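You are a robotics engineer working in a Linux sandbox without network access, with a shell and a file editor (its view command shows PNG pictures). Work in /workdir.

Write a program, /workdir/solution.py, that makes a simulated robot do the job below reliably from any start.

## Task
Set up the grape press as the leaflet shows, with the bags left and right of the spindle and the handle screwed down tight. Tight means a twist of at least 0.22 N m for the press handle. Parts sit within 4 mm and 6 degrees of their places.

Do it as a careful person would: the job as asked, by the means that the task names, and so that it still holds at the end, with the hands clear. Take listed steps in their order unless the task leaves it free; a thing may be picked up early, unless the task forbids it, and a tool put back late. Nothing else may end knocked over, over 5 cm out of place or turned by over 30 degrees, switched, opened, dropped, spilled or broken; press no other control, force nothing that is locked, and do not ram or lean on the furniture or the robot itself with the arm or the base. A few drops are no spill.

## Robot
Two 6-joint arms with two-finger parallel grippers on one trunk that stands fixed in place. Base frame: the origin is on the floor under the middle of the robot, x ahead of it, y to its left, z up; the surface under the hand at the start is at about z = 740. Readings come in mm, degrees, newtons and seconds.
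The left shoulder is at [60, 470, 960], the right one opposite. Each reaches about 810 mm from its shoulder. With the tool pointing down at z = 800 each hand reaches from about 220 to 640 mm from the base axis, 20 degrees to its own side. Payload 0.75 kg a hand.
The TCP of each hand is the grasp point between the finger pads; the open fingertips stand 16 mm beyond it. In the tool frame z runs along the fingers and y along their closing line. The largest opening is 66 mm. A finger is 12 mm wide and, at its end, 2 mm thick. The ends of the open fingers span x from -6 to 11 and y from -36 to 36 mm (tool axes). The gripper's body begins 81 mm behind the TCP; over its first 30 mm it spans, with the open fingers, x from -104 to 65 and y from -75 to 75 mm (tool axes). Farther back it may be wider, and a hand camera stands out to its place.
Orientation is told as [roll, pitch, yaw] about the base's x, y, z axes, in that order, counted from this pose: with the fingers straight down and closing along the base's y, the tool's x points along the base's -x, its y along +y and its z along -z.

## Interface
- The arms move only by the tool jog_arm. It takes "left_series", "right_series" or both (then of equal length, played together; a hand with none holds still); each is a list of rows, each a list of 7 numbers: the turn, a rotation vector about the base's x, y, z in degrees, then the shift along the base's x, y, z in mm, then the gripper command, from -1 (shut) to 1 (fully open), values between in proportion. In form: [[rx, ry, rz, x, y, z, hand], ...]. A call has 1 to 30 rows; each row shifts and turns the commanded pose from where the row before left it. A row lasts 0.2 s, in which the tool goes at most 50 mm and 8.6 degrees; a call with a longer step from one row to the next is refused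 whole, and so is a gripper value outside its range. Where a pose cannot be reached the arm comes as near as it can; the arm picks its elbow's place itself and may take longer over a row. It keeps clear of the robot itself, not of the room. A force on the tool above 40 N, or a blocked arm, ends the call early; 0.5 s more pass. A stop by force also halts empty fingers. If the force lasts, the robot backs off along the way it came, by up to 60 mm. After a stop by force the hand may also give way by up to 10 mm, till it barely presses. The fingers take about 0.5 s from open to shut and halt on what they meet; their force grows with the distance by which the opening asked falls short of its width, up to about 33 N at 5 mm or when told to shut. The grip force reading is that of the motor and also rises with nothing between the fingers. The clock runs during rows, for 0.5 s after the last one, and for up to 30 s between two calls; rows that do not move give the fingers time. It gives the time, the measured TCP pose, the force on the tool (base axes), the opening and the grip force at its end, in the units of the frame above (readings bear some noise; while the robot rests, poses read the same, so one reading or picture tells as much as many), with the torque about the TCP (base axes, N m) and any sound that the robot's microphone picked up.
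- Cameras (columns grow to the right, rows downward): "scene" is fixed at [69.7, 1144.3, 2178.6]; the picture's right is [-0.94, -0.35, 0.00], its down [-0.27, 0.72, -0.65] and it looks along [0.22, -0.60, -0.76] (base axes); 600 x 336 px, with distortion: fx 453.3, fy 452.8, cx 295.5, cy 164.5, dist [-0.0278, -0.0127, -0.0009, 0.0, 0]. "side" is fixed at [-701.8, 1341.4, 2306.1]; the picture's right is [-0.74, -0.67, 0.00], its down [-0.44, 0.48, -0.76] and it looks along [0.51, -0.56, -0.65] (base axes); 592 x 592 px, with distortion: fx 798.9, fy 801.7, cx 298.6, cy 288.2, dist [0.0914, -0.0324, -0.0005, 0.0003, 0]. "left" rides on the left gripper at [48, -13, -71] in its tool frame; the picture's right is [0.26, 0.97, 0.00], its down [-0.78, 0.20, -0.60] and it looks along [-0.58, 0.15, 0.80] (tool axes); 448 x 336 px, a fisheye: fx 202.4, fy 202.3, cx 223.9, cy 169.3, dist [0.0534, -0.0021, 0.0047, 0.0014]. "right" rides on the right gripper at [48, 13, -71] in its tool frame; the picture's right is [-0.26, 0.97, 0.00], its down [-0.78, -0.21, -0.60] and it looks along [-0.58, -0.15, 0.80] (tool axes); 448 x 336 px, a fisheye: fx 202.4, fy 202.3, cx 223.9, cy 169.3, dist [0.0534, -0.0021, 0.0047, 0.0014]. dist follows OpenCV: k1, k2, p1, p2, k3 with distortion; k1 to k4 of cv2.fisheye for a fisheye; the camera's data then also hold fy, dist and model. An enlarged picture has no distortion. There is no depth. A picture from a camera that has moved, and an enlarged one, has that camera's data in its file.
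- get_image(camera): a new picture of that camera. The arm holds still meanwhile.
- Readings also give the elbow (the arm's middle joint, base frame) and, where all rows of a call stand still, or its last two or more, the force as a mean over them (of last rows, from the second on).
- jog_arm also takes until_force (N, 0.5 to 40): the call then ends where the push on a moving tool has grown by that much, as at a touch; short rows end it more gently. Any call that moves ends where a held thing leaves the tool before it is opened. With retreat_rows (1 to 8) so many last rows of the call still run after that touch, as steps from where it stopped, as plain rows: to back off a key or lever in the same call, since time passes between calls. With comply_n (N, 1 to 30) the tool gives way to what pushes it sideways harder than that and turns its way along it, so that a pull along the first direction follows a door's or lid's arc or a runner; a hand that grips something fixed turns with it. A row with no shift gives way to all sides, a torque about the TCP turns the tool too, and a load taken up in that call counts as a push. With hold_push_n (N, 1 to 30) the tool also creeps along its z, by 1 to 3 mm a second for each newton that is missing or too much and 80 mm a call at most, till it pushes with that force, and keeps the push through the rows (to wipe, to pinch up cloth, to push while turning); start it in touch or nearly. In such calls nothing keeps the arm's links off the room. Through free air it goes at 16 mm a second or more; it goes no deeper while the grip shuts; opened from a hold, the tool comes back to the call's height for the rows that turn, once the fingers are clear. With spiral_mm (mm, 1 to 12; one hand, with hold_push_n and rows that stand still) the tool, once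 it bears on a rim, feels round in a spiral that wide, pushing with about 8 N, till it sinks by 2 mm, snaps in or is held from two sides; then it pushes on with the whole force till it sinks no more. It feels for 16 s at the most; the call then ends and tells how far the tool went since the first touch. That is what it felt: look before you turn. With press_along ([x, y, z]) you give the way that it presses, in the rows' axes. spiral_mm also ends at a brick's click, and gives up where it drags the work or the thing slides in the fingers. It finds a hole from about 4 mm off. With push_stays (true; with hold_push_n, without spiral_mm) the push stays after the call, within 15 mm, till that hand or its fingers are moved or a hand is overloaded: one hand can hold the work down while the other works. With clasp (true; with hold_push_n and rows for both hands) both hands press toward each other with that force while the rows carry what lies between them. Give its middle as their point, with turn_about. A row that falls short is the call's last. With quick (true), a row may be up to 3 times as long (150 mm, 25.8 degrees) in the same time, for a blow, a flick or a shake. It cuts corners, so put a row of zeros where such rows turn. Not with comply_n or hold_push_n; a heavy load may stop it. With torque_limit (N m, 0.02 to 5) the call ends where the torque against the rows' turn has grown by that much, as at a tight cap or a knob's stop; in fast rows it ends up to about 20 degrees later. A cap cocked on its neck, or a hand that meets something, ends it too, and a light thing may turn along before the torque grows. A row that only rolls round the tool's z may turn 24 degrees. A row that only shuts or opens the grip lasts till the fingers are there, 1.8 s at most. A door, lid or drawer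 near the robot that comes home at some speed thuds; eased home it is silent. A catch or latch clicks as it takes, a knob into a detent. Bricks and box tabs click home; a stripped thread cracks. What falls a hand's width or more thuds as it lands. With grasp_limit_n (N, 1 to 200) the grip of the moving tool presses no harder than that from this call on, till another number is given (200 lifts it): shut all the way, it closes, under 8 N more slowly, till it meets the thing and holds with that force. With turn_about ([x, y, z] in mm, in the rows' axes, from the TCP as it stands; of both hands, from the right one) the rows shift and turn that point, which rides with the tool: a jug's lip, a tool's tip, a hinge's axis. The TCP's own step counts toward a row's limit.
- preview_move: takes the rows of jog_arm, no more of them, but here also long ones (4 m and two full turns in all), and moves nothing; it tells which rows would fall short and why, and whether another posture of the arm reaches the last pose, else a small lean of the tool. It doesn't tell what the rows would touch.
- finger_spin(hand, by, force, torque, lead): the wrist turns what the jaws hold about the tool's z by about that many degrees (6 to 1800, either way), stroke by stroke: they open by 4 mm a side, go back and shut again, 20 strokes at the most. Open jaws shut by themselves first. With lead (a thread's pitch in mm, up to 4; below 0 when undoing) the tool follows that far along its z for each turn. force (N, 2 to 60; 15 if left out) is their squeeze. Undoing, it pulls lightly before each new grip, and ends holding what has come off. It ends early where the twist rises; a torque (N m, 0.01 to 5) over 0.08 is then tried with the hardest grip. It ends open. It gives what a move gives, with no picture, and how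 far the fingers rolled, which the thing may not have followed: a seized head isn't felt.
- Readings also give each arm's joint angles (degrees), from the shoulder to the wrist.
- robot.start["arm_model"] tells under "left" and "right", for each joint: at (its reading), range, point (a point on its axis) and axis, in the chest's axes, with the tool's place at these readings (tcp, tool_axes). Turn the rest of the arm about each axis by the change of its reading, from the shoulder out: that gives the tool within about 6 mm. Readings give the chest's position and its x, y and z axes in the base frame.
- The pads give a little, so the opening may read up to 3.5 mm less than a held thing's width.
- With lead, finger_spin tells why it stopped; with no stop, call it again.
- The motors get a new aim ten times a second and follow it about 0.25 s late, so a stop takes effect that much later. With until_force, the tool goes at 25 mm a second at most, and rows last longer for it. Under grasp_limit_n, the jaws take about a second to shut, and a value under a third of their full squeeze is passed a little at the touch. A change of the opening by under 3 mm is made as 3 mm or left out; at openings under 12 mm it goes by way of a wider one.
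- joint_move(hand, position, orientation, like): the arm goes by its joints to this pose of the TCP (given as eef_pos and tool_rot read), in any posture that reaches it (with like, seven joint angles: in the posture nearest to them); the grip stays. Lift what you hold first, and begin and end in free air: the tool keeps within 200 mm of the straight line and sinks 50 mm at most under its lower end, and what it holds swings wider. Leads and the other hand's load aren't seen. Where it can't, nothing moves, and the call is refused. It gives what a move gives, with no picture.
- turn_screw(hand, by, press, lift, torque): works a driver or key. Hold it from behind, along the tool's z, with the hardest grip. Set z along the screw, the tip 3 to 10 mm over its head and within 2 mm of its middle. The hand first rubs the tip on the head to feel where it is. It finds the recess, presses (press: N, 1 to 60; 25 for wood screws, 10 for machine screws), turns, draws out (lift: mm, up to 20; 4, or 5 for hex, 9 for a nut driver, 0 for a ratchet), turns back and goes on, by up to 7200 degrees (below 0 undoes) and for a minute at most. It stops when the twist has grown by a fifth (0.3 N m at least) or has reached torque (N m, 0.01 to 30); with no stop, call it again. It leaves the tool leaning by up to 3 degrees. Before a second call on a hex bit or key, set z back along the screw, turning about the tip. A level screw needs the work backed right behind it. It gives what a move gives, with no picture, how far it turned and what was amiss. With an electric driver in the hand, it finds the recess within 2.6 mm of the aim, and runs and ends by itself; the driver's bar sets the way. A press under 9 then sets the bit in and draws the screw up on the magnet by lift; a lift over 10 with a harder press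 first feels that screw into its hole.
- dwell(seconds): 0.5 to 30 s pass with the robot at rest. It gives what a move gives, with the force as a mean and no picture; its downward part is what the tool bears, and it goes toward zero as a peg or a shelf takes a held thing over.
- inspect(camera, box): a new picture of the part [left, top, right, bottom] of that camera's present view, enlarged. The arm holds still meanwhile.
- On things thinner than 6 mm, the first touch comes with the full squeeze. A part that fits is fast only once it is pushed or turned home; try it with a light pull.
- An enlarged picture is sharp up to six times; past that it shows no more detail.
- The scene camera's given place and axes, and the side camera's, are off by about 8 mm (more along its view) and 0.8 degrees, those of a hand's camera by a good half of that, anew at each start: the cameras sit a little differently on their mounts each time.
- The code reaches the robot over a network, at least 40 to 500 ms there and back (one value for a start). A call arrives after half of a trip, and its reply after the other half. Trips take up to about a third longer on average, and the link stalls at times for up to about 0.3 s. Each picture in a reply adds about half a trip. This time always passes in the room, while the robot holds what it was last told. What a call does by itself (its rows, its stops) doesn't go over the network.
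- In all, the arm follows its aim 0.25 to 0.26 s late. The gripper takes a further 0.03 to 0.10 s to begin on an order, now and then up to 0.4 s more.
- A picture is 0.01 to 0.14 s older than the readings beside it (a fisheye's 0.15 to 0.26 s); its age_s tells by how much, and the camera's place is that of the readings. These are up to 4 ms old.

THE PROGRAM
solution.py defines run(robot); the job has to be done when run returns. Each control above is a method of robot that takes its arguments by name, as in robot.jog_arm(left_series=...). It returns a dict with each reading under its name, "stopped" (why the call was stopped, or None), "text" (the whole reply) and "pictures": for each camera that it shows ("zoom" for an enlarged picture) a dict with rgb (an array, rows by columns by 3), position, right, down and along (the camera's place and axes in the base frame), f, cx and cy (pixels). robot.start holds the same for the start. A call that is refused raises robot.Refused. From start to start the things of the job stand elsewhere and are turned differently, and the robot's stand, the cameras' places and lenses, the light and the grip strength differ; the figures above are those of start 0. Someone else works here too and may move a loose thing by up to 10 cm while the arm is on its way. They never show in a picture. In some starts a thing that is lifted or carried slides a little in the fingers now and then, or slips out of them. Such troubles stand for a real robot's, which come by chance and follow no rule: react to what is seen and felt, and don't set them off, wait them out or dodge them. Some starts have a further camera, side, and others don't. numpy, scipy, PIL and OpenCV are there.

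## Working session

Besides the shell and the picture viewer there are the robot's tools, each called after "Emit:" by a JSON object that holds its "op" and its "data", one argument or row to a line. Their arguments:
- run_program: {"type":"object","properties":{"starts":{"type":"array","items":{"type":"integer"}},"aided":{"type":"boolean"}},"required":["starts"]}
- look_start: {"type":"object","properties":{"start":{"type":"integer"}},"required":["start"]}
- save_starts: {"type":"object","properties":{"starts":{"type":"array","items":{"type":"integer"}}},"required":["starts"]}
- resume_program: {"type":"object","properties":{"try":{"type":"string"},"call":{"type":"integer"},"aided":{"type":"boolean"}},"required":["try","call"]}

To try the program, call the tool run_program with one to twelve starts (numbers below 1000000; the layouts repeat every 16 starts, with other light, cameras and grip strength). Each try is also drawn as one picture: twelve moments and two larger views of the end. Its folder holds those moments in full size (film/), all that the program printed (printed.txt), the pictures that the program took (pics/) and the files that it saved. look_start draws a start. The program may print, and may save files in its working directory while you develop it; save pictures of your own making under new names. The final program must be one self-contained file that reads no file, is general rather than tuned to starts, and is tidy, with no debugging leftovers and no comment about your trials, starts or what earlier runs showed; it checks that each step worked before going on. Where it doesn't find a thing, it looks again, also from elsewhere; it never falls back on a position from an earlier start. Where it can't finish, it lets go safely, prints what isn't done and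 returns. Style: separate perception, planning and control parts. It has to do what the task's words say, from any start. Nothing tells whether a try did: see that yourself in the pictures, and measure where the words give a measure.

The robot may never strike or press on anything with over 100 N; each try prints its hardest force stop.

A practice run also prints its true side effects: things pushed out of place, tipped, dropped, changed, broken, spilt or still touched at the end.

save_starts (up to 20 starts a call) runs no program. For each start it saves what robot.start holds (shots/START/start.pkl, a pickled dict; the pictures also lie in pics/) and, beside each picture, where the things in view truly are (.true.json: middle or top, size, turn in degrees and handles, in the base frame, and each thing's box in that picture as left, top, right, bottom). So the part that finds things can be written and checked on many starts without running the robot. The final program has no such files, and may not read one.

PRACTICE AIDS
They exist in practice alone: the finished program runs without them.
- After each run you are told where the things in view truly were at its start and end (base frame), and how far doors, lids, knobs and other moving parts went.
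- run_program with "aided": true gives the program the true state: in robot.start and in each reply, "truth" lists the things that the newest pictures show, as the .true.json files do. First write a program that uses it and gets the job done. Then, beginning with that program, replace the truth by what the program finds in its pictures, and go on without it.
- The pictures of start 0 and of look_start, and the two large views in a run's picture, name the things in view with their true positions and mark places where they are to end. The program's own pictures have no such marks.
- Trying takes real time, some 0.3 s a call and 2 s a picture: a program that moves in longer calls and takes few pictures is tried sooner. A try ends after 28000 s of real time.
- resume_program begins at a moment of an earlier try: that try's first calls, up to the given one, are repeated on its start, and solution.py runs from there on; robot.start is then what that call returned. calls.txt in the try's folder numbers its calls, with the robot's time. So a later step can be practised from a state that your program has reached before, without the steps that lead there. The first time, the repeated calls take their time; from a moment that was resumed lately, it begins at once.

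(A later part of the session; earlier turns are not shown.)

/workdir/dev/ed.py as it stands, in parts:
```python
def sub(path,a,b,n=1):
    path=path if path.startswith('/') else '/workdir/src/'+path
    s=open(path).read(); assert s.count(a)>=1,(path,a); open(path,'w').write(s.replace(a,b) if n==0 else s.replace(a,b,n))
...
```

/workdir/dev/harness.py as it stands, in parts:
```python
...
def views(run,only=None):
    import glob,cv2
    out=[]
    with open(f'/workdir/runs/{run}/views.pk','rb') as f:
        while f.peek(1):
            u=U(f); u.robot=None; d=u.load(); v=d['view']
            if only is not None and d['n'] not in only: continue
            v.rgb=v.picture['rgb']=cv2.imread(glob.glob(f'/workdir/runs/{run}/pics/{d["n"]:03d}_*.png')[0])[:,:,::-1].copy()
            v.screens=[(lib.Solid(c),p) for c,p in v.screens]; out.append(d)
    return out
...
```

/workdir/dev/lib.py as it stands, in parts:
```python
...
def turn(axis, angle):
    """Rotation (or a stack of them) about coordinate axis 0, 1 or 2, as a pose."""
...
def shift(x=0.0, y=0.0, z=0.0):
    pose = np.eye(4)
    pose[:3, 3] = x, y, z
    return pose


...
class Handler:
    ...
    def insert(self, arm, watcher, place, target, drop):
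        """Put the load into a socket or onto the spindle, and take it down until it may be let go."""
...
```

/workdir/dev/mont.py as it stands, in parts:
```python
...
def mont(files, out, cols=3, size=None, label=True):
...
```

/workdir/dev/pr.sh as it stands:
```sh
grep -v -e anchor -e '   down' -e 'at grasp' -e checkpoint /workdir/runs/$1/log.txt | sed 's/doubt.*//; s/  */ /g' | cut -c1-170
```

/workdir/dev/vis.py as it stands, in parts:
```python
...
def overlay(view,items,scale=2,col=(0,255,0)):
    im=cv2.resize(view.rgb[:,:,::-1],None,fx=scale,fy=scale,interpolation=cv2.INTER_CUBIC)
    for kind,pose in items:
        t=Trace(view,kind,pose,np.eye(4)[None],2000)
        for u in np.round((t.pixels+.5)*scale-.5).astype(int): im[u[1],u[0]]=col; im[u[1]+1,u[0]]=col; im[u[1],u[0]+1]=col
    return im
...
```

```bash
cd /workdir; bash dev/pr.sh 028_start38 | grep -n -B12 -A14 "no free way" | cut -c1-150 | head -70; echo; bash dev/pr.sh 028_start47 | grep -B16 -A10 "held up" | cut -c1-170; for s in 33 36 38 39 40 41 43 44 47; do echo "$s: $(grep -c '      far' runs/028_start$s/log.txt) far; pecks out $(grep -c 'peck out' runs/028_start$s/log.txt) in $(grep -c 'peck IN' runs/028_start$s/log.txt); rests $(grep -c 'False$' runs/028_start$s/log.txt)"; done
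```

```text
137- shut 9.0 for 10 [-0.5 -0.2 -0.8]
138- held stave share 0.97 n 392 d [ 0.2 0.2 -0.2] [-0.4 -0.2 0.1] 
139- held stave share 0.90 n 336 d [-0.1 -0.3 0.9] [-0. 0.1 -0. ] 
140- peck IN [-0.6 -0.5 5.9] [-0.3 0.3 -2.6] [-0.2 0.2 -6.9]
141- let go at [0.4 0.2 4.1]
142- placed stave share 0.95 n 379 d [-0.2 0.5 -1.1] [0.1 0.1 0.2] 
143-The stave sits 1.1 mm and 0.2 degrees from its place.
144-== 10
145-hoop call 764 right tilt 45 w 14 drop 10 cost 1.8 True
146- close hoop share 0.83 n 197 d [ 2.6 -0.4 0.2] [-0.1 0.2 0. ] 
147- close hoop share 0.87 n 163 d [-0.6 0.3 0.1] [-0. 0. 0.2] 
148- shut 12.5 for 13.5 [ 2. -0.1 2.1]
149:Trying again: the right arm finds no free way.
150:Trying again: the right arm finds no free way.
151:Trying again: the right arm finds no free way.
152:Trying again: the right arm finds no free way.
153:Trying again: the right arm finds no free way.
154:Trying again: the right arm finds no free way.
155- held hoop share 0.84 n 432 d [ 0.2 -0. -1.5] [0.6 1.1 0.6] 
156- held hoop share 0.74 n 379 d [0.4 0.3 0.1] [ 0.1 -0. 0.1] 
157- let go at [-0.2 0.5 3.4]
158- placed hoop share 0.80 n 469 d [-0.2 0.1 -1.4] [ 0.2 0.1 -0. ] 
159-hoop call 835 right tilt 45 w 14 drop 8 cost 1.7 True
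160- close hoop share 0.79 n 265 d [-0.1 1.1 -0.1] [-0.5 0.1 0.1] 
161- close hoop share 0.80 n 216 d [-0.5 -0.1 0.2] [0. 0. 0.2] 
162- shut 12.5 for 13.5 [ 0.5 0.6 -0.3]
163- held hoop share 0.78 n 215 d [ 1.3 -1.1 2.4] [ 0.5 -1.7 0.7] 
164- held hoop share 0.81 n 369 d [-1. -0.2 0.1] [-0.2 -0.2 -0.2] 
165- peck IN [-0.4 0.3 3.1] [ 0.1 -0.9 -1.2] [-0.4 -1.6 -7.5]
166- let go at [ 1.5 -1.8 11.1]
167- placed hoop share 0.77 n 337 d [ 3.1 -2.3 -1.6] [-0.1 0.5 -0.3] 
168-The hoop sits 4.2 mm and 0.6 degrees from its place.

 peck IN [-0.6 1.1 3.9] [ 0.4 -0.4 0.3] [-0.3 -0.3 -3.3] [-0.5 -0.4 -6.2]
 let go at [ 0.1 -0.6 1.7]
 placed stave share 0.96 n 337 d [ 0.6 -0.2 -0.3] [-0.1 -0.1 -0. ] 
The stave sits 0.6 mm and 0.2 degrees from its place.
== 6
stave call 746 left tilt 65 w 10 drop 0 cost 2.1 True
 close stave share 0.86 n 207 d [ 0.4 1.5 -1.4] [0.1 0.2 0.7] 
 close stave share 0.88 n 211 d [-0.4 -0.2 -0.5] [ 0. 0.2 -0. ] 
 shut 8.8 for 10 [ 0.5 -0.4 0.4]
 held stave share 0.83 n 169 d [-2.1 1.8 -0.2] [ 0.5 -0.4 0.2] 
 far 1 [ 0.3 0.6 -8.4] [-0.01 -0. -0.07 0.31 0.1 -0.23] [-1. 1. -1. -1. -1. 1.] [ 0.02 0.69 -1.5 0.08 0.77 -0.78] [5.4, -9.3, 1.0]
 far 0 [-1.1 1.3 -5.6] [ 0.01 -0. -0.15 -0.23 -0.1 0.25] [-1. 1. 1. -1. -1. 1.] [ 0.03 0.69 -1.56 0.38 0.67 -0.97] [6.0, -8.5, 1.6]
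 far 1 [ 1.9 -0.1 7.1] [ 0.04 0. 0.63 0.23 -0.33 -0.15] [-1. 1. -1. -1. 1. 1.] [ 0.03 0.69 -1.67 0.22 0.6 -0.79] [-8.5, 15.1, -1.3]
 far 2 [-0.9 0.6 -9.5] [ 0. -0. -1.09 0.26 0.64 -0.4 ] [-1. 1. 1. -1. -1. 1.] [ 0.06 0.69 -1.24 0.38 0.38 -0.9 ] [7.2, -12.7, 1.3]
 far 3 [ 0.3 -0.5 7.3] [ 0.02 0. 0.79 -0.39 -0.38 0.58] [-1. 1. -1. 1. 1. -1.] [ 0.06 0.69 -1.81 0.52 0.72 -1.11] [-8.8, 13.9, -2.4]
 far 4 [ -2.1 -0. -10.6] [-0.01 -0. -1.26 -0.06 0.71 -0.5 ] [-1. 1. 1. -1. -1. 1.] [ 0.08 0.69 -1.27 0.25 0.46 -0.71] [-2.9, 4.6, -2.7]
Trying again: the left hand is held up by something.
 held stave share 0.86 n 229 d [ 0.8 -0.4 0.8] [-0.2 0.2 -0.2] 
 far 1 [-1.7 0.2 -8.3] [-0.11 -0. 0.15 -0.13 -0.24 0.05] [ 1. 1. 1. -1. -1. 1.] [ 0.07 0.73 -0.97 0.15 0.63 -0.66] [-4.2, 7.1, 0.4]
 far 0 [ -2.2 2.5 -13.8] [-0.06 -0. -1.43 0.35 0.34 -0.54] [-1. 1. 1. -1. -1. 1.] [-0.01 0.73 -0.9 0.17 0.49 -0.55] [7.1, -13.1, 0.1]
 far 0 [ -1.7 1.9 -11.9] [-0.08 -0. -1.21 0.61 0.23 -1.14] [-1. 1. 1. -1. -1. 1.] [-0.04 0.73 -1.33 0.15 0.5 -0.72] [9.0, -14.3, -0.4]
 held stave share 0.89 n 151 d [ 0.6 -0.5 -0.3] [-0.1 -0. -0.1] 
 peck IN [0.3 0. 2.7] [ 0.1 -0.6 0.6] [ 0.3 -0.7 0.6] [-0.3 1.4 -4.1] [ -0.6 1.6 -14.3]
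 let go at [-0.5 1.3 -0.7]
 placed stave share 0.92 n 299 d [-0.5 0.3 -0.1] [ 0.1 0.1 -0.3] 
The stave sits 0.4 mm and 0.4 degrees from its place.
== 7
33: 15 far; pecks out 8 in 19; rests 3
36: 15 far; pecks out 2 in 18; rests 3
38: 18 far; pecks out 1 in 17; rests 2
39: 22 far; pecks out 1 in 18; rests 5
40: 9 far; pecks out 0 in 16; rests 2
41: 10 far; pecks out 16 in 14; rests 5
43: 15 far; pecks out 1 in 16; rests 2
44: 44 far; pecks out 1 in 13; rests 8
47: 40 far; pecks out 2 in 16; rests 6
```

```bash
cd /workdir; ls dev; bash dev/pr.sh 028_start41 | grep -e '==' -e 'peck out' -e call | cut -c1-120 | tail -32; bash dev/pr.sh 028_start41 | tail -14; ls runs/028_start41/pics | tail -12
```

```text
__pycache__
basefit.py
build.py
calcam.py
cam.py
ctl.py
ed.py
edge.py
exp.py
geo1.pkl
geo1.py
harness.py
kcal.py
kcal2.py
kin.py
layouts.json
lib.py
mont.py
offline.py
plan_all.py
plot.py
pr.sh
shape.py
show.py
vis.py
 peck out [-0.1 -0.4 2. ] [-0.1 -0.2 1.8] [ 0.6 -0.7 1.8] [ 0.7 -0.6 1.8]
 peck out [0.4 0.4 2. ] [ 0.4 -0.3 1.8] [ 0.5 -0.4 1.8] [ 0.5 -0.7 1.7]
 peck out [ 0.7 -0. 1.8] [0.7 0.1 1.5] [0.7 0.2 1.5] [ 0.7 -0. 1.4]
stave call 548 right tilt 25 w 10 drop 0 cost 0.8 True
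== 7
stave call 601 left tilt 0 w 10 drop 0 cost 0.0 False
 peck out [ 0. -0.6 3.6] [ 0.7 -2.7 3.2] [ 1.3 -3. 3.4] [ 1.5 -2.8 3.5]
 peck out [ 0.6 -0.3 3.3] [ 0.7 -1. 3.2] [ 0.9 -1.5 3.1] [ 1. -1.6 3.3]
 peck out [ 0.4 -0.1 3.1] [ 0.8 -1.1 3. ] [ 1. -1.3 3. ] [ 0.9 -1. 3. ]
 peck out [ 0.3 -0.4 2.7] [ 0.9 -1.3 2.4] [ 1.4 -1.5 2.4] [ 1. -1.1 2.3]
 peck out [ 0.3 -0.1 2.4] [ 0.3 -1.1 2.2] [ 0.4 -0.9 2.2] [ 0.7 -1. 2.2]
 peck out [-0.3 0.5 2.3] [-0.2 -0.7 2.1] [-0.2 -0.7 2.1] [ 0.4 -0.9 2.1]
 peck out [0.3 0.1 1.8] [ 0.2 -0.8 1.7] [ 0.3 -0.9 1.6] [ 0.3 -0.6 1.6]
 peck out [0.2 0.4 1.8] [ 0.2 -0.5 1.7] [ 0.2 -0.7 1.8] [ 0.8 -1.3 1.5]
 peck out [-0.1 0.4 1.7] [-0.1 -0.4 1.6] [ 0.2 -0.5 1.5] [ 0.4 -0.4 1.5]
stave call 710 right tilt 30 w 10 drop 0 cost 0.8 True
== 8
stave call 768 left tilt 45 w 42 drop 0 cost 1.6 True
== 9
stave call 822 right tilt 55 w 42 drop 0 cost 1.9 True
== 10
hoop call 873 right tilt 0 w 14 drop 9 cost 0.8 True
== 11
board call 918 right tilt 15 w 40 drop 0 cost 0.3 True
== 12
spacer call 971 left tilt 10 w 52 drop 0 cost 0.2 False
spacer call 1015 right tilt 10 w 52 drop 0 cost 0.3 True
== 13
spacer call 1068 left tilt 20 w 52 drop 0 cost 0.5 False
spacer call 1113 right tilt 10 w 52 drop 0 cost 0.3 True
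== 14
washer call 1169 left tilt 20 w 42 drop 0 cost 0.5 False
 let go at [ 1.1 0.1 -0.2]
 placed spacer share 0.90 n 342 d [ 0.6 0.8 -0.3] [0.2 0.1 0. ] 
The spacer sits 1.1 mm and 0.2 degrees from its place.
== 14
washer call 1169 left tilt 20 w 42 drop 0 cost 0.5 False
 close washer share 0.86 n 272 d [-0.3 0.4 1.5] [ 0.2 -0.1 0.2] 
 close washer share 0.84 n 246 d [ 0.1 -0.1 0.2] [ 0.1 -0. 0.1] 
 shut 40.9 for 42 [-1.5 -1.4 0. ]
 held washer share 0.48 n 165 d [-0.2 0.1 0.6] [-0.2 -0. 0. ] 
 held washer share 0.44 n 147 d [-0.2 0.2 -0.3] [ 0.1 -0.1 0. ] 
 let go at [-0.7 0.4 1.6]
 placed washer share 0.43 n 237 d [-0.6 0.6 -0.6] [ 0.5 -0.1 -0. ] 
Not done: no hand can bring the washer to its place.
wall 2707 cpu 92 MB 327 {'jog_arm': (665, 1759), 'joint_move': (2, 2), 'dwell': (210, 290), 'get_image': (18, 29), 'inspect': (320, 486)}
975_zoom.json
975_zoom.png
976_zoom.json
976_zoom.png
980_zoom.json
980_zoom.png
984_zoom.json
984_zoom.png
997_zoom.json
997_zoom.png
998_zoom.json
998_zoom.png
```

```bash
cd /workdir; cat dev/show.py | head -40; cat dev/vis.py | head -40; cat dev/offline.py | head -30; cat dev/plan_all.py; cat dev/ed.py
```

```text
import sys; sys.path.insert(0,'/workdir/dev')
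from vis import *; import harness as H; from mont import mont
run=sys.argv[1]; V=H.load(run+'/views'); print(len(V),[(i,d['n'],d['hand'][0]) for i,d in enumerate(V)][-12:])
idx=eval(sys.argv[2]); mont([V[i]['view'].rgb[:,:,::-1] for i in idx],'/workdir/view/a.png',int(sys.argv[3]) if len(sys.argv)>3 else 3,int(sys.argv[4]) if len(sys.argv)>4 else None)
from lib import *
def overlay(view,items,scale=2,col=(0,255,0)):
    im=cv2.resize(view.rgb[:,:,::-1],None,fx=scale,fy=scale,interpolation=cv2.INTER_CUBIC)
    for kind,pose in items:
        t=Trace(view,kind,pose,np.eye(4)[None],2000)
        for u in np.round((t.pixels+.5)*scale-.5).astype(int): im[u[1],u[0]]=col; im[u[1]+1,u[0]]=col; im[u[1],u[0]+1]=col
    return im
def cam2view(c):
    P=np.eye(4); P[:3,:3]=c.R; P[:3,3]=c.p; return View(c.d,P)
def pp(T): return str(np.round(T[:3,3],1))+str(np.round(rotation_vector(T),1))
from lib import *
import json,time
L=json.load(open('/workdir/dev/layouts.json'))
BASES=[(510,50),(560,-50),(510,-50),(560,0),(560,-50),(560,-50),(560,0),(560,-100),(510,-100),(510,-150),(510,-50),(560,0),(510,-150),(510,-50),(510,50),(560,-100)]
KN={'stave':STAVE,'hoop':HOOP,'bag':BAG,'board':BOARD,'block':SPACER,'washer':WASHER,'handle':HANDLE}
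def truth_things(T):
    out=[]
    for t in T:
        k=KN.get(t['name'].split()[-1])
        if k: out.append(Thing(k,shift(t['centre'][0],t['centre'][1],t['foot_top_z'][0])@turn(2,t['yaw'])))
    return out
def layout(s):
    base=shift(*BASES[s%16],TABLE_Z); th=truth_things(L[str(s%16)]['things'])
    st=[t for t in th if t.kind is STAVE]; c=np.mean([t.pose[:3,3] for t in st],0)
    rack=shift(c[0],c[1],TABLE_Z)@turn(2,heading(st[0].pose[:3,0]))
    return base,[Thing(BASE,base),Thing(LEAFLET,base),Thing(RACK,rack)]+th
def desc(o): return '-' if o is None else '%s t%d w%d d%.0f c%.1f'%(o.hand[0].upper(),round(angle_between(o.grasp.pose[:3,2],-UP)),o.grasp.width,o.drop,o.cost)
def best(os,f=lambda o:True): return min([o for o in os if o and f(o)],key=lambda o:o.cost,default=None)
import sys; sys.path.insert(0,'/workdir/dev')
from vis import *; import harness as H
from offline import *
c=H.load('011_start0/cal'); M=c.models
def elbow(o,z=0): return solve_joints(o.hand,shift(z=z)@o.tool())[2]
for s in [int(a) for a in sys.argv[1:]] or range(16):
    base,th=layout(s); out=[]; t0=time.time()
    places=leaflet_places(base)
    for i,place in enumerate(places):
        o=''; kind=place.kind
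        rests=lambda:[p for p in places[i+1:] if p.kind is STAVE] if kind is STAVE else table_rests(kind,base,th)
        for _ in range(3):
            cand=[t for t in th if t.kind is kind and not t.in_place]
            cr=plan_carry(M,th,cand,place,rests)
            if not cr: o+='NONE'; t=cand[0]; break
            t=cr.thing; o+=f'{desc(cr.drop_off)}/{cr.cost:.1f}'.replace(' ','')+'e%.0f,%.0f'%(elbow(cr.pick),elbow(cr.drop_off,cr.place.mouth))
            if angle_between(cr.pick.part_pose[:3,2],UP)>1: o+='LEAN'
            if cr.place is place: break
            o+='>'; t.pose=cr.drop_off.part_pose
        t.pose=place.pose; t.in_place=True
        if 'NONE' in o or '>' in o or cr.cost>3: out.append(str(i)+kind.name[:2]+':'+o)
    tw=[]
    for yaw in range(0,180,30):
        t.pose=base@shift(z=197)@turn(2,yaw); op,a=plan_twist(M,t,[x for x in th if x is not t]); tw.append('%s%d/%d'%(op.hand[0],angle_between(op.grasp.pose[:3,2],-UP),a) if op else 'NONE')
    print(s,BASES[s],round(time.time()-t0),' | '.join(out),' '.join(tw),flush=True)
def sub(path,a,b,n=1):
    path=path if path.startswith('/') else '/workdir/src/'+path
    s=open(path).read(); assert s.count(a)>=1,(path,a); open(path,'w').write(s.replace(a,b) if n==0 else s.replace(a,b,n))
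def cut(path,a,b,new):
    """replace from the start of a up to (not including) b; b None = to the end"""
    path=path if path.startswith('/') else '/workdir/src/'+path
    s=open(path).read(); i=s.index(a); j=len(s) if b is None else s.index(b,i); open(path,'w').write(s[:i]+new+s[j:])
```

```bash
cd /workdir; cat > dev/look.py <<'E'
"""look.py RUN calls(list) kindname x y z yaw : montage of views with an overlay"""
import sys; sys.path.insert(0,'/workdir/dev')
from vis import *; import harness as H; from mont import mont
import lib
run=sys.argv[1]; V=H.views(run,set(eval(sys.argv[2])))
items=[(getattr(lib,sys.argv[3]),shift(*map(float,sys.argv[4:7]))@turn(2,float(sys.argv[7])))] if len(sys.argv)>3 else []
for d in V: print(d['n'],d['hand'],d['readings'].round(),d['view'].doubt)
mont([overlay(d['view'],items,1) for d in V],'/workdir/view/a.png',3,420)
E
cat dev/mont.py; tail -14 runs/028_start41/calls.txt; grep -A30 '== 14' runs/028_start41/log.txt | cut -c1-150; python3 dev/look.py 028_start41 "range(1204,1216)" WASHER 329 3 740 0
```

```text
import sys, cv2, numpy as np
def mont(files, out, cols=3, size=None, label=True):
    ims=[]
    for f in files:
        im=cv2.imread(f) if isinstance(f,str) else f
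        if size:
            s=size/max(im.shape[:2]); im=cv2.resize(im,None,fx=s,fy=s,interpolation=cv2.INTER_CUBIC if s>1 else cv2.INTER_AREA)
        im=im.copy()
        if label and isinstance(f,str): cv2.putText(im,f.split('/')[-1][:-4],(3,12),0,0.4,(0,255,255),1)
        ims.append(im)
    h=max(i.shape[0] for i in ims); w=max(i.shape[1] for i in ims)
    rows=(len(ims)+cols-1)//cols
    M=np.zeros((rows*h,cols*w,3),np.uint8)
    for k,i in enumerate(ims):
        r,c=divmod(k,cols); M[r*h:r*h+i.shape[0],c*w:c*w+i.shape[1]]=i
    cv2.imwrite(out,M)
if __name__=='__main__':
    out=sys.argv[1]; cols=int(sys.argv[2]); size=int(sys.argv[3]) or None
    mont(sys.argv[4:],out,cols,size)
1202 1649.1 s inspect
1203 1649.3 s inspect
1204 1650.8 s jog_arm
1205 1651.8 s jog_arm
1206 1653.3 s jog_arm
1207 1654.9 s jog_arm
1208 1656.0 s dwell
1209 1656.1 s inspect
1210 1656.2 s inspect
1211 1657.5 s dwell
1212 1657.5 s inspect
1213 1657.7 s inspect
1214 1663.7 s jog_arm
1215 1670.4 s jog_arm
== 14
washer call 1169 left tilt 20 w 42 drop 0 cost 0.5 False
   close washer share 0.86 n 272 d [-0.3  0.4  1.5] [ 0.2 -0.1  0.2] doubt [0.2 0.2 1.4 0.1 0.  0.1]
   close washer share 0.84 n 246 d [ 0.1 -0.1  0.2] [ 0.1 -0.   0.1] doubt [0.2 0.2 1.3 0.1 0.1 0.1]
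   at grasp [-0.7  0.2 -0.4]
   shut 40.9 for 42 [-1.5 -1.4  0. ]
   anchor left share 0.59 n 24 d [-1.2 -1.9 -1. ] [ 0.   0.1 -0.1] doubt [0.1 0.1 0.1 1.1 0.8 0.6]
   anchor right share 0.53 n 72 d [0.7 1.3 0.1] [0.  0.  0.1] doubt [0.1 0.1 0.1 0.9 0.5 0.4]
   held washer share 0.48 n 165 d [-0.2  0.1  0.6] [-0.2 -0.   0. ] doubt [0.6 0.3 1.4 0.8 1.  0.7]
   down 7 [-0.9  2.5  4.3]
   anchor left share 0.56 n 19 d [-0.5 -0.7 -0.9] [ 0.  0. -0.] doubt [0.1 0.1 0.1 1.1 0.8 0.6]
   anchor right share 0.55 n 74 d [0.7 1.1 0. ] [-0.   0.   0.1] doubt [0.1 0.1 0.1 0.9 0.5 0.4]
   held washer share 0.44 n 147 d [-0.2  0.2 -0.3] [ 0.1 -0.1  0. ] doubt [0.3 0.3 0.6 0.6 0.7 0.6]
   let go at [-0.7  0.4  1.6]
   anchor left share 0.55 n 18 d [-1.3 -2.  -1. ] [ 0.   0.1 -0.1] doubt [0.1 0.1 0.1 1.1 0.8 0.6]
   anchor right share 0.53 n 72 d [ 0.7  1.3 -0.1] [-0.   0.   0.1] doubt [0.1 0.1 0.1 0.9 0.5 0.4]
   placed washer share 0.43 n 237 d [-0.6  0.6 -0.6] [ 0.5 -0.1 -0. ] doubt [0.2 0.2 1.2 0.6 0.9 0.7]
Not done: no hand can bring the washer to its place.
wall 2707 cpu 92 MB 327 {'jog_arm': (665, 1759), 'joint_move': (2, 2), 'dwell': (210, 290), 'get_image': (18, 29), 'inspect': (320, 486)}Traceback (most recent call last):
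  File "/workdir/dev/look.py", line 5, in <module>
    run=sys.argv[1]; V=H.views(run,set(eval(sys.argv[2])))
                       ~~~~~~~^^^^^^^^^^^^^^^^^^^^^^^^^^^^
  File "/workdir/dev/harness.py", line 50, in views
    v.rgb=v.picture['rgb']=cv2.imread(glob.glob(f'/workdir/runs/{run}/pics/{d["n"]:03d}_*.png')[0])[:,:,::-1].copy()
                                      ~~~~~~~~~~~~~~~~~~~~~~~~~~~~~~~~~~~~~~~~~~~~~~~~~~~~~~~~~^^^
IndexError: list index out of range
```

View /workdir/view/a.png

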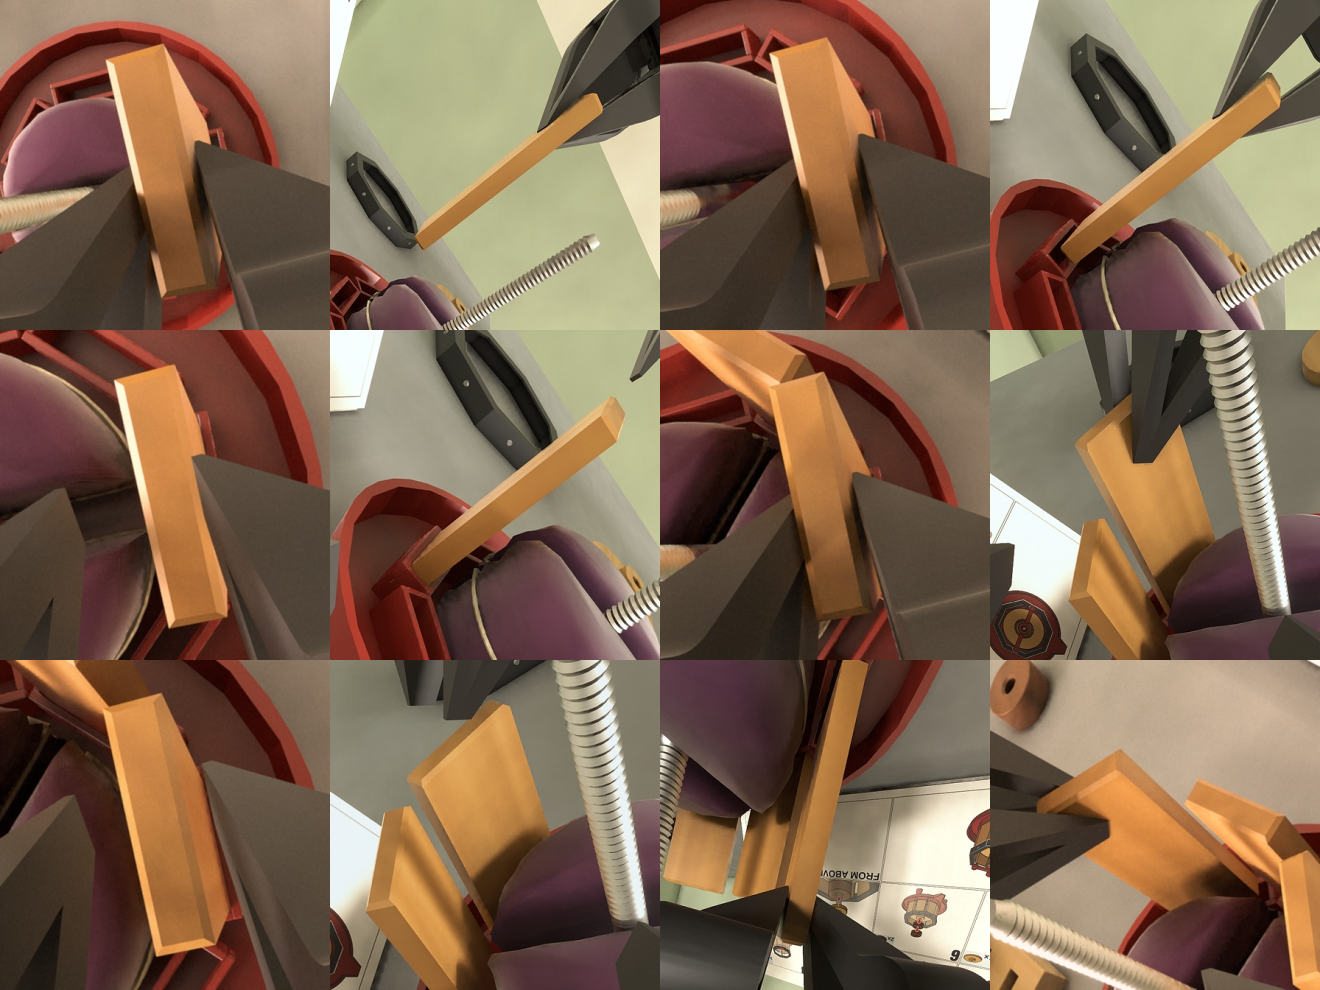

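```bash
cd /workdir; ls runs/028_start41/pics/*.png | wc -l; ls runs/028_start41/pics | grep png | sort -n | tail -8; grep -c -e inspect -e get_image runs/028_start41/calls.txt; ls runs/028_start41/pics | grep png | sort -n | head -8; grep -e inspect -e get_image runs/028_start41/calls.txt | head -5
```

```text
342
1262_zoom.png
1263_zoom.png
1265_zoom.png
1266_zoom.png
1272_zoom.png
1273_zoom.png
1275_zoom.png
1276_zoom.png
338
000_left.png
000_right.png
000_scene.png
000_side.png
011_left.png
013_zoom.png
017_left.png
019_zoom.png
9 14.8 s get_image
11 16.0 s inspect
14 19.7 s get_image
16 20.9 s inspect
19 26.8 s get_image
```

```bash
cd /workdir; python3 - <<'E'
import sys; sys.path.insert(0,'/workdir/dev')
from ed import *
sub('/workdir/dev/harness.py',"    out=[]\n    with open(f'/workdir/runs/{run}/views.pk'","    out=[]; files=iter(sorted((p for p in glob.glob(f'/workdir/runs/{run}/pics/*.png') if '/000_' not in p),key=lambda p:int(os.path.basename(p).split('_')[0])))\n    with open(f'/workdir/runs/{run}/views.pk'")
sub('/workdir/dev/harness.py',"v=d['view']\n            if only","v=d['view']; name=next(files)\n            if only")
sub('/workdir/dev/harness.py',"""glob.glob(f'/workdir/runs/{run}/pics/{d["n"]:03d}_*.png')[0]""","name")
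E
python3 dev/look.py 028_start41 "range(1202,1216)" WASHER 329 3 740 0
```

```text
1202 right [105.  33.  90. -53.  76. 125.] None
1203 right [105.  33.  90. -53.  76. 125.] [1.32894667 0.76378019 0.70170199]
1209 left [ 56.  44.  82.  18.  44. -65.] None
1210 left [ 56.  44.  82.  18.  44. -65.] [1.2 1.2 1.2]
1212 right [105.  33.  90. -53.  75. 125.] None
1213 right [105.  33.  90. -53.  75. 125.] [1.36588492 0.76499035 0.6982845 ]
```

View /workdir/view/a.png

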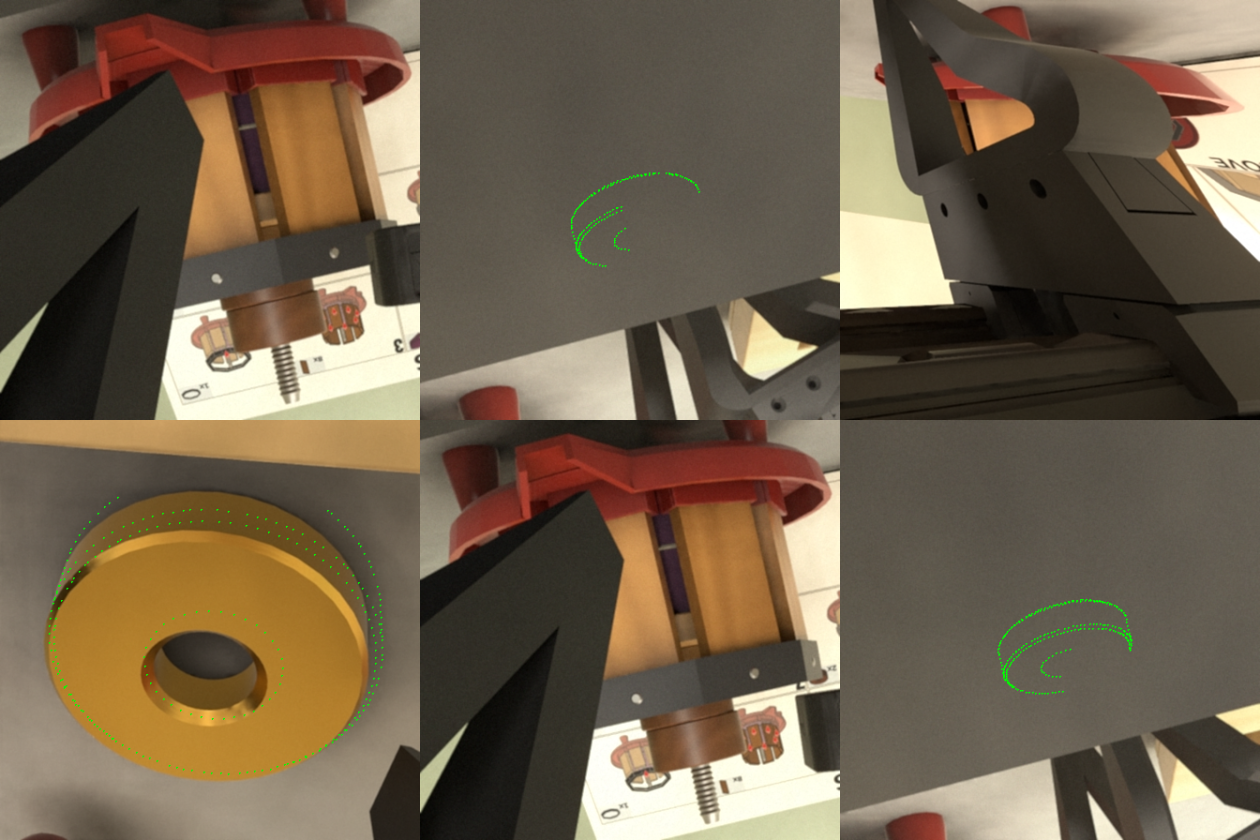

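```bash
cd /workdir; sed -n '/== 6/,/== 8/p' runs/028_start41/log.txt | sed 's/doubt.*//; s/  */ /g' | cut -c1-130 | grep -v 'peck out' | head -50; python3 dev/look.py 028_start41 "range(625,650)"
```

```text
== 6
stave call 448 left tilt 0 w 10 drop 0 cost 0.0 False
 close stave share 0.79 n 193 d [-0.4 2. 0.8] [ 0.3 -0.1 0.4] 
 close stave share 0.83 n 203 d [0.5 0. 0.2] [ 0. -0.1 0. ] 
 at grasp [0.3 0.3 0.7]
 shut 8.8 for 10 [ 0.1 -0.3 0.1]
 anchor left share 0.68 n 131 d [ 1.8 -0. -1.5] [ 0.2 -0. -0. ] 
 anchor right share 0.46 n 21 d [0.7 0.8 0.6] [-0. -0. 0.1] 
 held stave share 0.82 n 292 d [-1.1 1. -0.7] [-0.3 0. 0.1] 
 down 25 [ 0.2 -1. 26.6]
 anchor left share 0.65 n 84 d [ 1.5 -0.9 -1.7] [ 0.1 -0. -0. ] 
 anchor right share 0.49 n 22 d [0.5 0.8 0.7] [-0. -0. 0.] 
 held stave share 0.73 n 313 d [0.8 0.5 0.3] [ 0.1 -0.4 0.1] 
 anchor left share 0.51 n 47 d [ 1.6 -0.9 -1.4] [ 0.1 -0. 0. ] 
 anchor right share 0.32 n 13 d [0.2 0.8 0.4] [-0. -0. 0.] 
 held stave share 0.92 n 377 d [ 0.5 -0.1 0.5] [-0.4 -0.2 -0.3] 
 anchor left share 0.50 n 44 d [ 1.7 -1. -1.3] [ 0.1 -0. -0. ] 
 anchor right share 0.34 n 14 d [-0.1 0.8 0.1] [-0. -0. 0.] 
 held stave share 0.78 n 323 d [ 0.8 -0.6 -0. ] [-0.1 -0.1 0.1] 
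 far 1 [-2.8 4.9 -5.2] [-0.02 -0. -0.25 0.11 -0.41 0.07] [ 1. 1. -1. 1. 1. -1.] [ 0.09 0. 0.99 -0.05 0.12 0.1 ] [-3.9, 6.9, -1.8]
 peck IN [-2.4 2.8 -1.5] [-2.4 2.1 -1.4] [-1.8 1.9 -4.3] [-2.4 2.5 -7.6]
 down 1 [-0.3 0.9 0.9]
 let go at [-3.4 3.7 0.9]
 anchor left share 0.61 n 76 d [ 1.8 -1. -1.6] [ 0.1 -0. 0. ] 
 anchor right share 0.34 n 14 d [-0.1 0.4 0.1] [-0. -0. 0.] 
 placed stave share 0.94 n 420 d [-2.6 3.6 0.5] [ 0.2 -0.2 0.1] 
stave call 548 right tilt 25 w 10 drop 0 cost 0.8 True
 close stave share 0.95 n 182 d [ 1.2 0.3 -1.3] [-0.3 0.2 -0.4] 
 close stave share 0.96 n 187 d [ 0.2 -0.1 -0.2] [-0. 0. 0.] 
 at grasp [ 0.8 -0.6 -2.1]
 shut 8.8 for 10 [0.9 0.3 0.4]
 anchor right share 0.90 n 153 d [ 0.5 -0. 0.5] [-0.1 0.1 0. ] 
 anchor left share 0.67 n 220 d [-0.6 -1.4 0.5] [ 0. 0. -0.] 
 held stave share 0.93 n 174 d [-1. -0.3 3.2] [-0. -0. 0.6] 
 far 0 [0.2 0.5 5.8] [-0.01 0. -0.06 -0.05 0.08 0.36] [-1. -1. 1. -1. -1. 1.] [-0.05 -0.06 0.16 -0.04 0.04 -0.16] [14.8, 15.2, 3.4
 down 105 [ 0.5 0.8 106.4]
 down 86 [ 0.5 -0.2 85.6]
 down 66 [ 0.6 -0.9 67.9]
 down 47 [-0.9 1.1 48.2]
 down 27 [-0.7 -0. 23.6]
 anchor right share 0.89 n 113 d [ 0.9 0.6 -0.4] [0. 0.1 0. ] 
 anchor left share 0.80 n 341 d [-0.4 -1.3 0.3] [ 0.2 -0. -0.1] 
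 held stave share 0.92 n 298 d [-0.1 0. -0.1] [-0.2 0.2 -0.2] 
 peck IN [-0.9 0.9 4.5] [-0.6 1.1 -0.8] [-0.7 -0.3 -4.3] [-0.7 -0.1 -8.7]
 down 1 [0.8 0.2 2.3]
 let go at [0.1 0.1 2.3]
 anchor right share 0.90 n 138 d [ 1. 0.5 -0.2] [0. 0.1 0. ] 
 anchor left share 0.86 n 346 d [-0.6 -1.1 0.5] [ 0.2 -0. -0.1] 
 placed stave share 0.92 n 347 d [-0.1 -0.1 -0. ] [-0.2 0.2 -0.1] 
The stave sits 0.2 mm and 0.3 degrees from its place.
626 left [  58.   33.   78.   -6.   71. -124.] None
627 left [  58.   33.   78.   -6.   71. -124.] [0.78747937 0.94111553 0.98183582]
629 right [ 27.  26. 122.  95.  63. -80.] None
630 right [ 27.  26. 122.  95.  63. -80.] [1.2 1.2 1.2]
649 left [  58.   33.   78.   -5.   70. -124.] None
```

View /workdir/view/a.png

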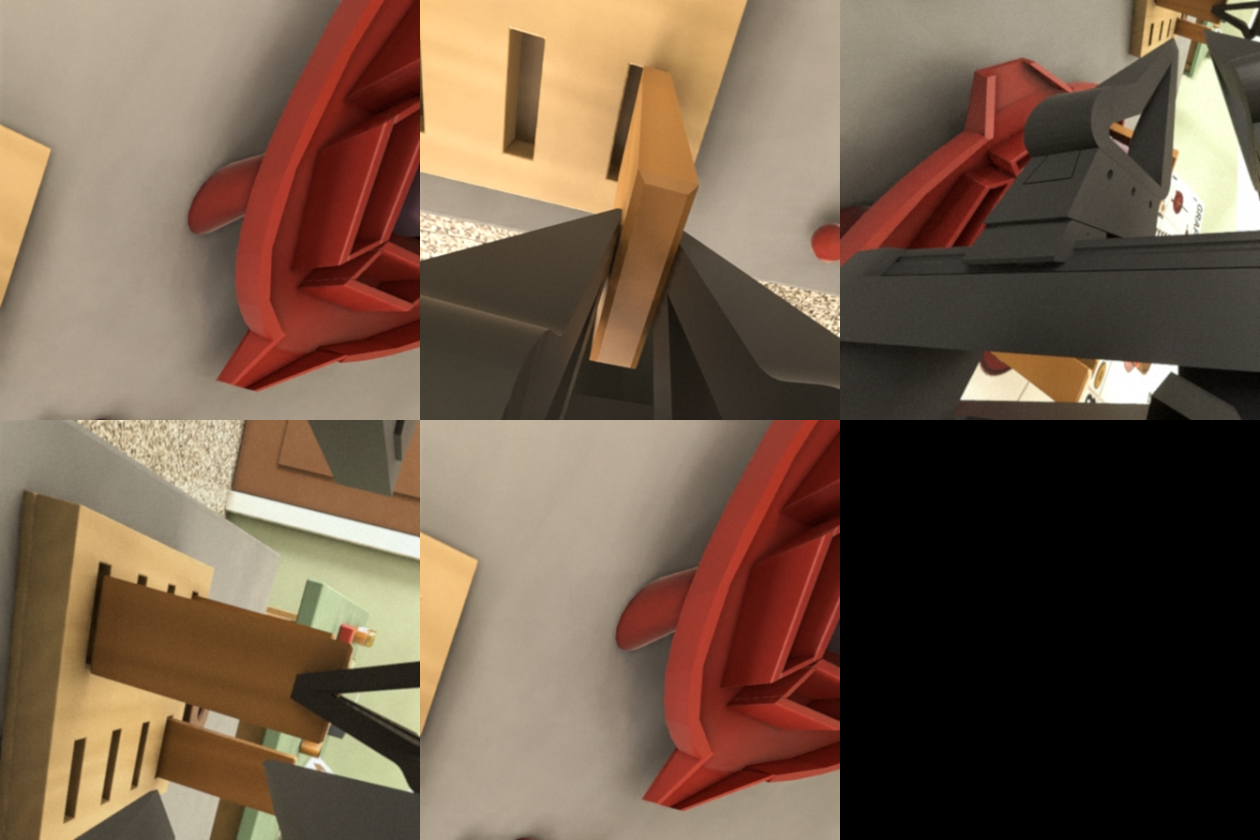

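```bash
cd /workdir; for d in runs/0[12]*; do f=$d/log.txt; [ -f $f ] || f=$d/printed.txt; [ -f $f ] && grep -H -B5 "STOPPED.*left the tool" $f | grep -e " call " -e STOPPED | cut -c1-130; done; grep -l "slid in" runs/02*/log.txt; for s in 33 36 38 39 40 41 43 44 47; do echo $s $(grep '   held' runs/028_start$s/log.txt | python3 -c "
import sys,re,numpy as np
o=[]
for l in sys.stdin:
    v=[np.array(x.split(),float) for x in re.findall(r'\[(.*?)\]',l)]
    if np.linalg.norm(v[0])>3.5 or np.linalg.norm(v[1])>2.5: o.append(l.split()[1]+str(v[0])+str(v[1]))
print(o)"); done
```

```text
runs/025_start17/printed.txt-bag call 276 right tilt 20 w 44 drop 0 cost 2.2 True
runs/025_start17/printed.txt:   STOPPED 288 stopped in row 5 (right hand): the held thing left the tool; the commanded pose is now
runs/025_start19/printed.txt:   STOPPED 998 stopped in row 24 (right hand): the held thing left the tool; the commanded pose is no
runs/025_start24/printed.txt-hoop call 896 right tilt 0 w 14 drop 0 cost 0.0 True
runs/025_start24/printed.txt:   STOPPED 908 stopped in row 5 (right hand): the held thing left the tool; the commanded pose is now
runs/025_start28/printed.txt-bag call 140 right tilt 35 w 43 drop 0 cost 1.9 True
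runs/025_start28/printed.txt:   STOPPED 152 stopped in row 5 (right hand): the held thing left the tool; the commanded pose is now
runs/028_start35/log.txt-bag call 138 right tilt 0 w 45 drop 0 cost 0.5 False
runs/028_start35/log.txt:   STOPPED 152 stopped in row 12 (right hand): the held thing left the tool; the commanded pose is now th
runs/028_start39/log.txt-bag call 141 right tilt 30 w 43 drop 0 cost 1.8 True
runs/028_start39/log.txt:   STOPPED 153 stopped in row 5 (right hand): the held thing left the tool; the commanded pose is now the
runs/028_start44/log.txt-bag call 138 right tilt 35 w 43 drop 0 cost 1.9 True
runs/028_start44/log.txt:   STOPPED 151 stopped in row 5 (right hand): the held thing left the tool; the commanded pose is now the
runs/028_start44/log.txt
33 ['bag[-2. -2.8 2.4][-0.1 -0.1 0.2]', 'bag[-0.6 1.3 4.2][ 0.5 0.3 -0.9]', 'stave[ 0.5 -0.1 -8. ][ 0.2 -0.9 0.9]', 'stave[ 0.1 -4.8 -3.2][-3.2 0.5 0.6]', 'stave[ 2.3 0.3 -3.1][-0.3 -1.3 0.2]', 'hoop[-0.9 0.4 3.5][ 1.9 -0.1 -0.1]']
36 ['bag[0.4 2.4 5.2][ 0.8 -0.2 -0.6]', 'bag[-2.3 -1.5 -1.3][-1.4 2.2 0.8]', 'hoop[0.6 1.4 4.5][ 1.5 -0.1 -1. ]']
38 ['bag[-1.7 -4.2 1.9][-2.5 -1. -1.3]', 'bag[-1.9 3.8 1. ][4.3 1. 1.4]']
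39 ['bag[ 0.6 -2.9 -0.4][-1.2 1. -3. ]', 'bag[-4.1 0.4 -1.6][-0.3 3.1 0.4]', 'stave[ 5.2 0.2 -4.2][ 0.2 -3.4 0.3]', 'stave[ 0.3 -0.3 -6.5][-0.3 0.3 0.1]', 'hoop[0.9 2.3 3.9][ 2.7 0.3 -0.5]']
40 ['bag[ 0.4 -2.7 0.7][-2.5 -0.8 -0.7]', 'bag[-1.4 0.8 3.5][-0.6 2.4 0.6]', 'stave[ 3.2 -2.9 -6.9][-1.4 -1.9 1.3]', 'hoop[1.6 2.1 6.3][ 2.6 -2.2 -0.2]']
41 ['bag[0.4 0.2 4. ][-0.4 0.1 -0.7]', 'stave[2. 4. 1.][ 1.2 -0.9 0.2]', 'hoop[ 1.8 -0.6 5.2][ 0.3 -3.6 0.4]']
43 []
44 ['bag[-2.9 -1.2 2.6][-0.5 0.1 0.7]', 'bag[-0.9 3.6 1.7][ 3. 0. -0.4]', 'stave[ 3.2 -2.1 -6.5][-1.4 -1.5 0.9]', 'stave[7.1 0.7 0.3][ 0.3 -4.6 -0.2]', 'hoop[0.3 2.1 7. ][ 2.5 -2.5 -0.5]', 'spacer[ 0.4 -0.1 -1.3][-2.4 1.4 -0.1]', 'spacer[0.8 5. 5. ][25.5 -6.1 -0. ]', 'spacer[1. 1.3 2.3][-3. -3.2 0.1]', 'spacer[-1.4 -0.1 -6. ][-0.8 1.4 -0.5]']
47 ['bag[ 0.7 -4. 0.4][-2.4 -0.2 -2. ]', 'bag[-1.1 2.7 0.4][3.1 0.9 1.3]', 'bag[-2. -0.8 -1.8][-1.7 4.2 0.8]', 'bag[-3.6 -0.8 -0.9][-0.1 1.6 0.5]', 'bag[ 1. -4.7 0.8][-5.2 0.5 -0.3]', 'bag[-0.3 -1.8 -0.4][-3.1 1.9 1.2]', 'hoop[-0.4 0. 4.2][ 1.7 -0.2 -0.4]', 'hoop[ 2.2 -0.3 3.1][ 1.2 -0.6 0.6]']
```

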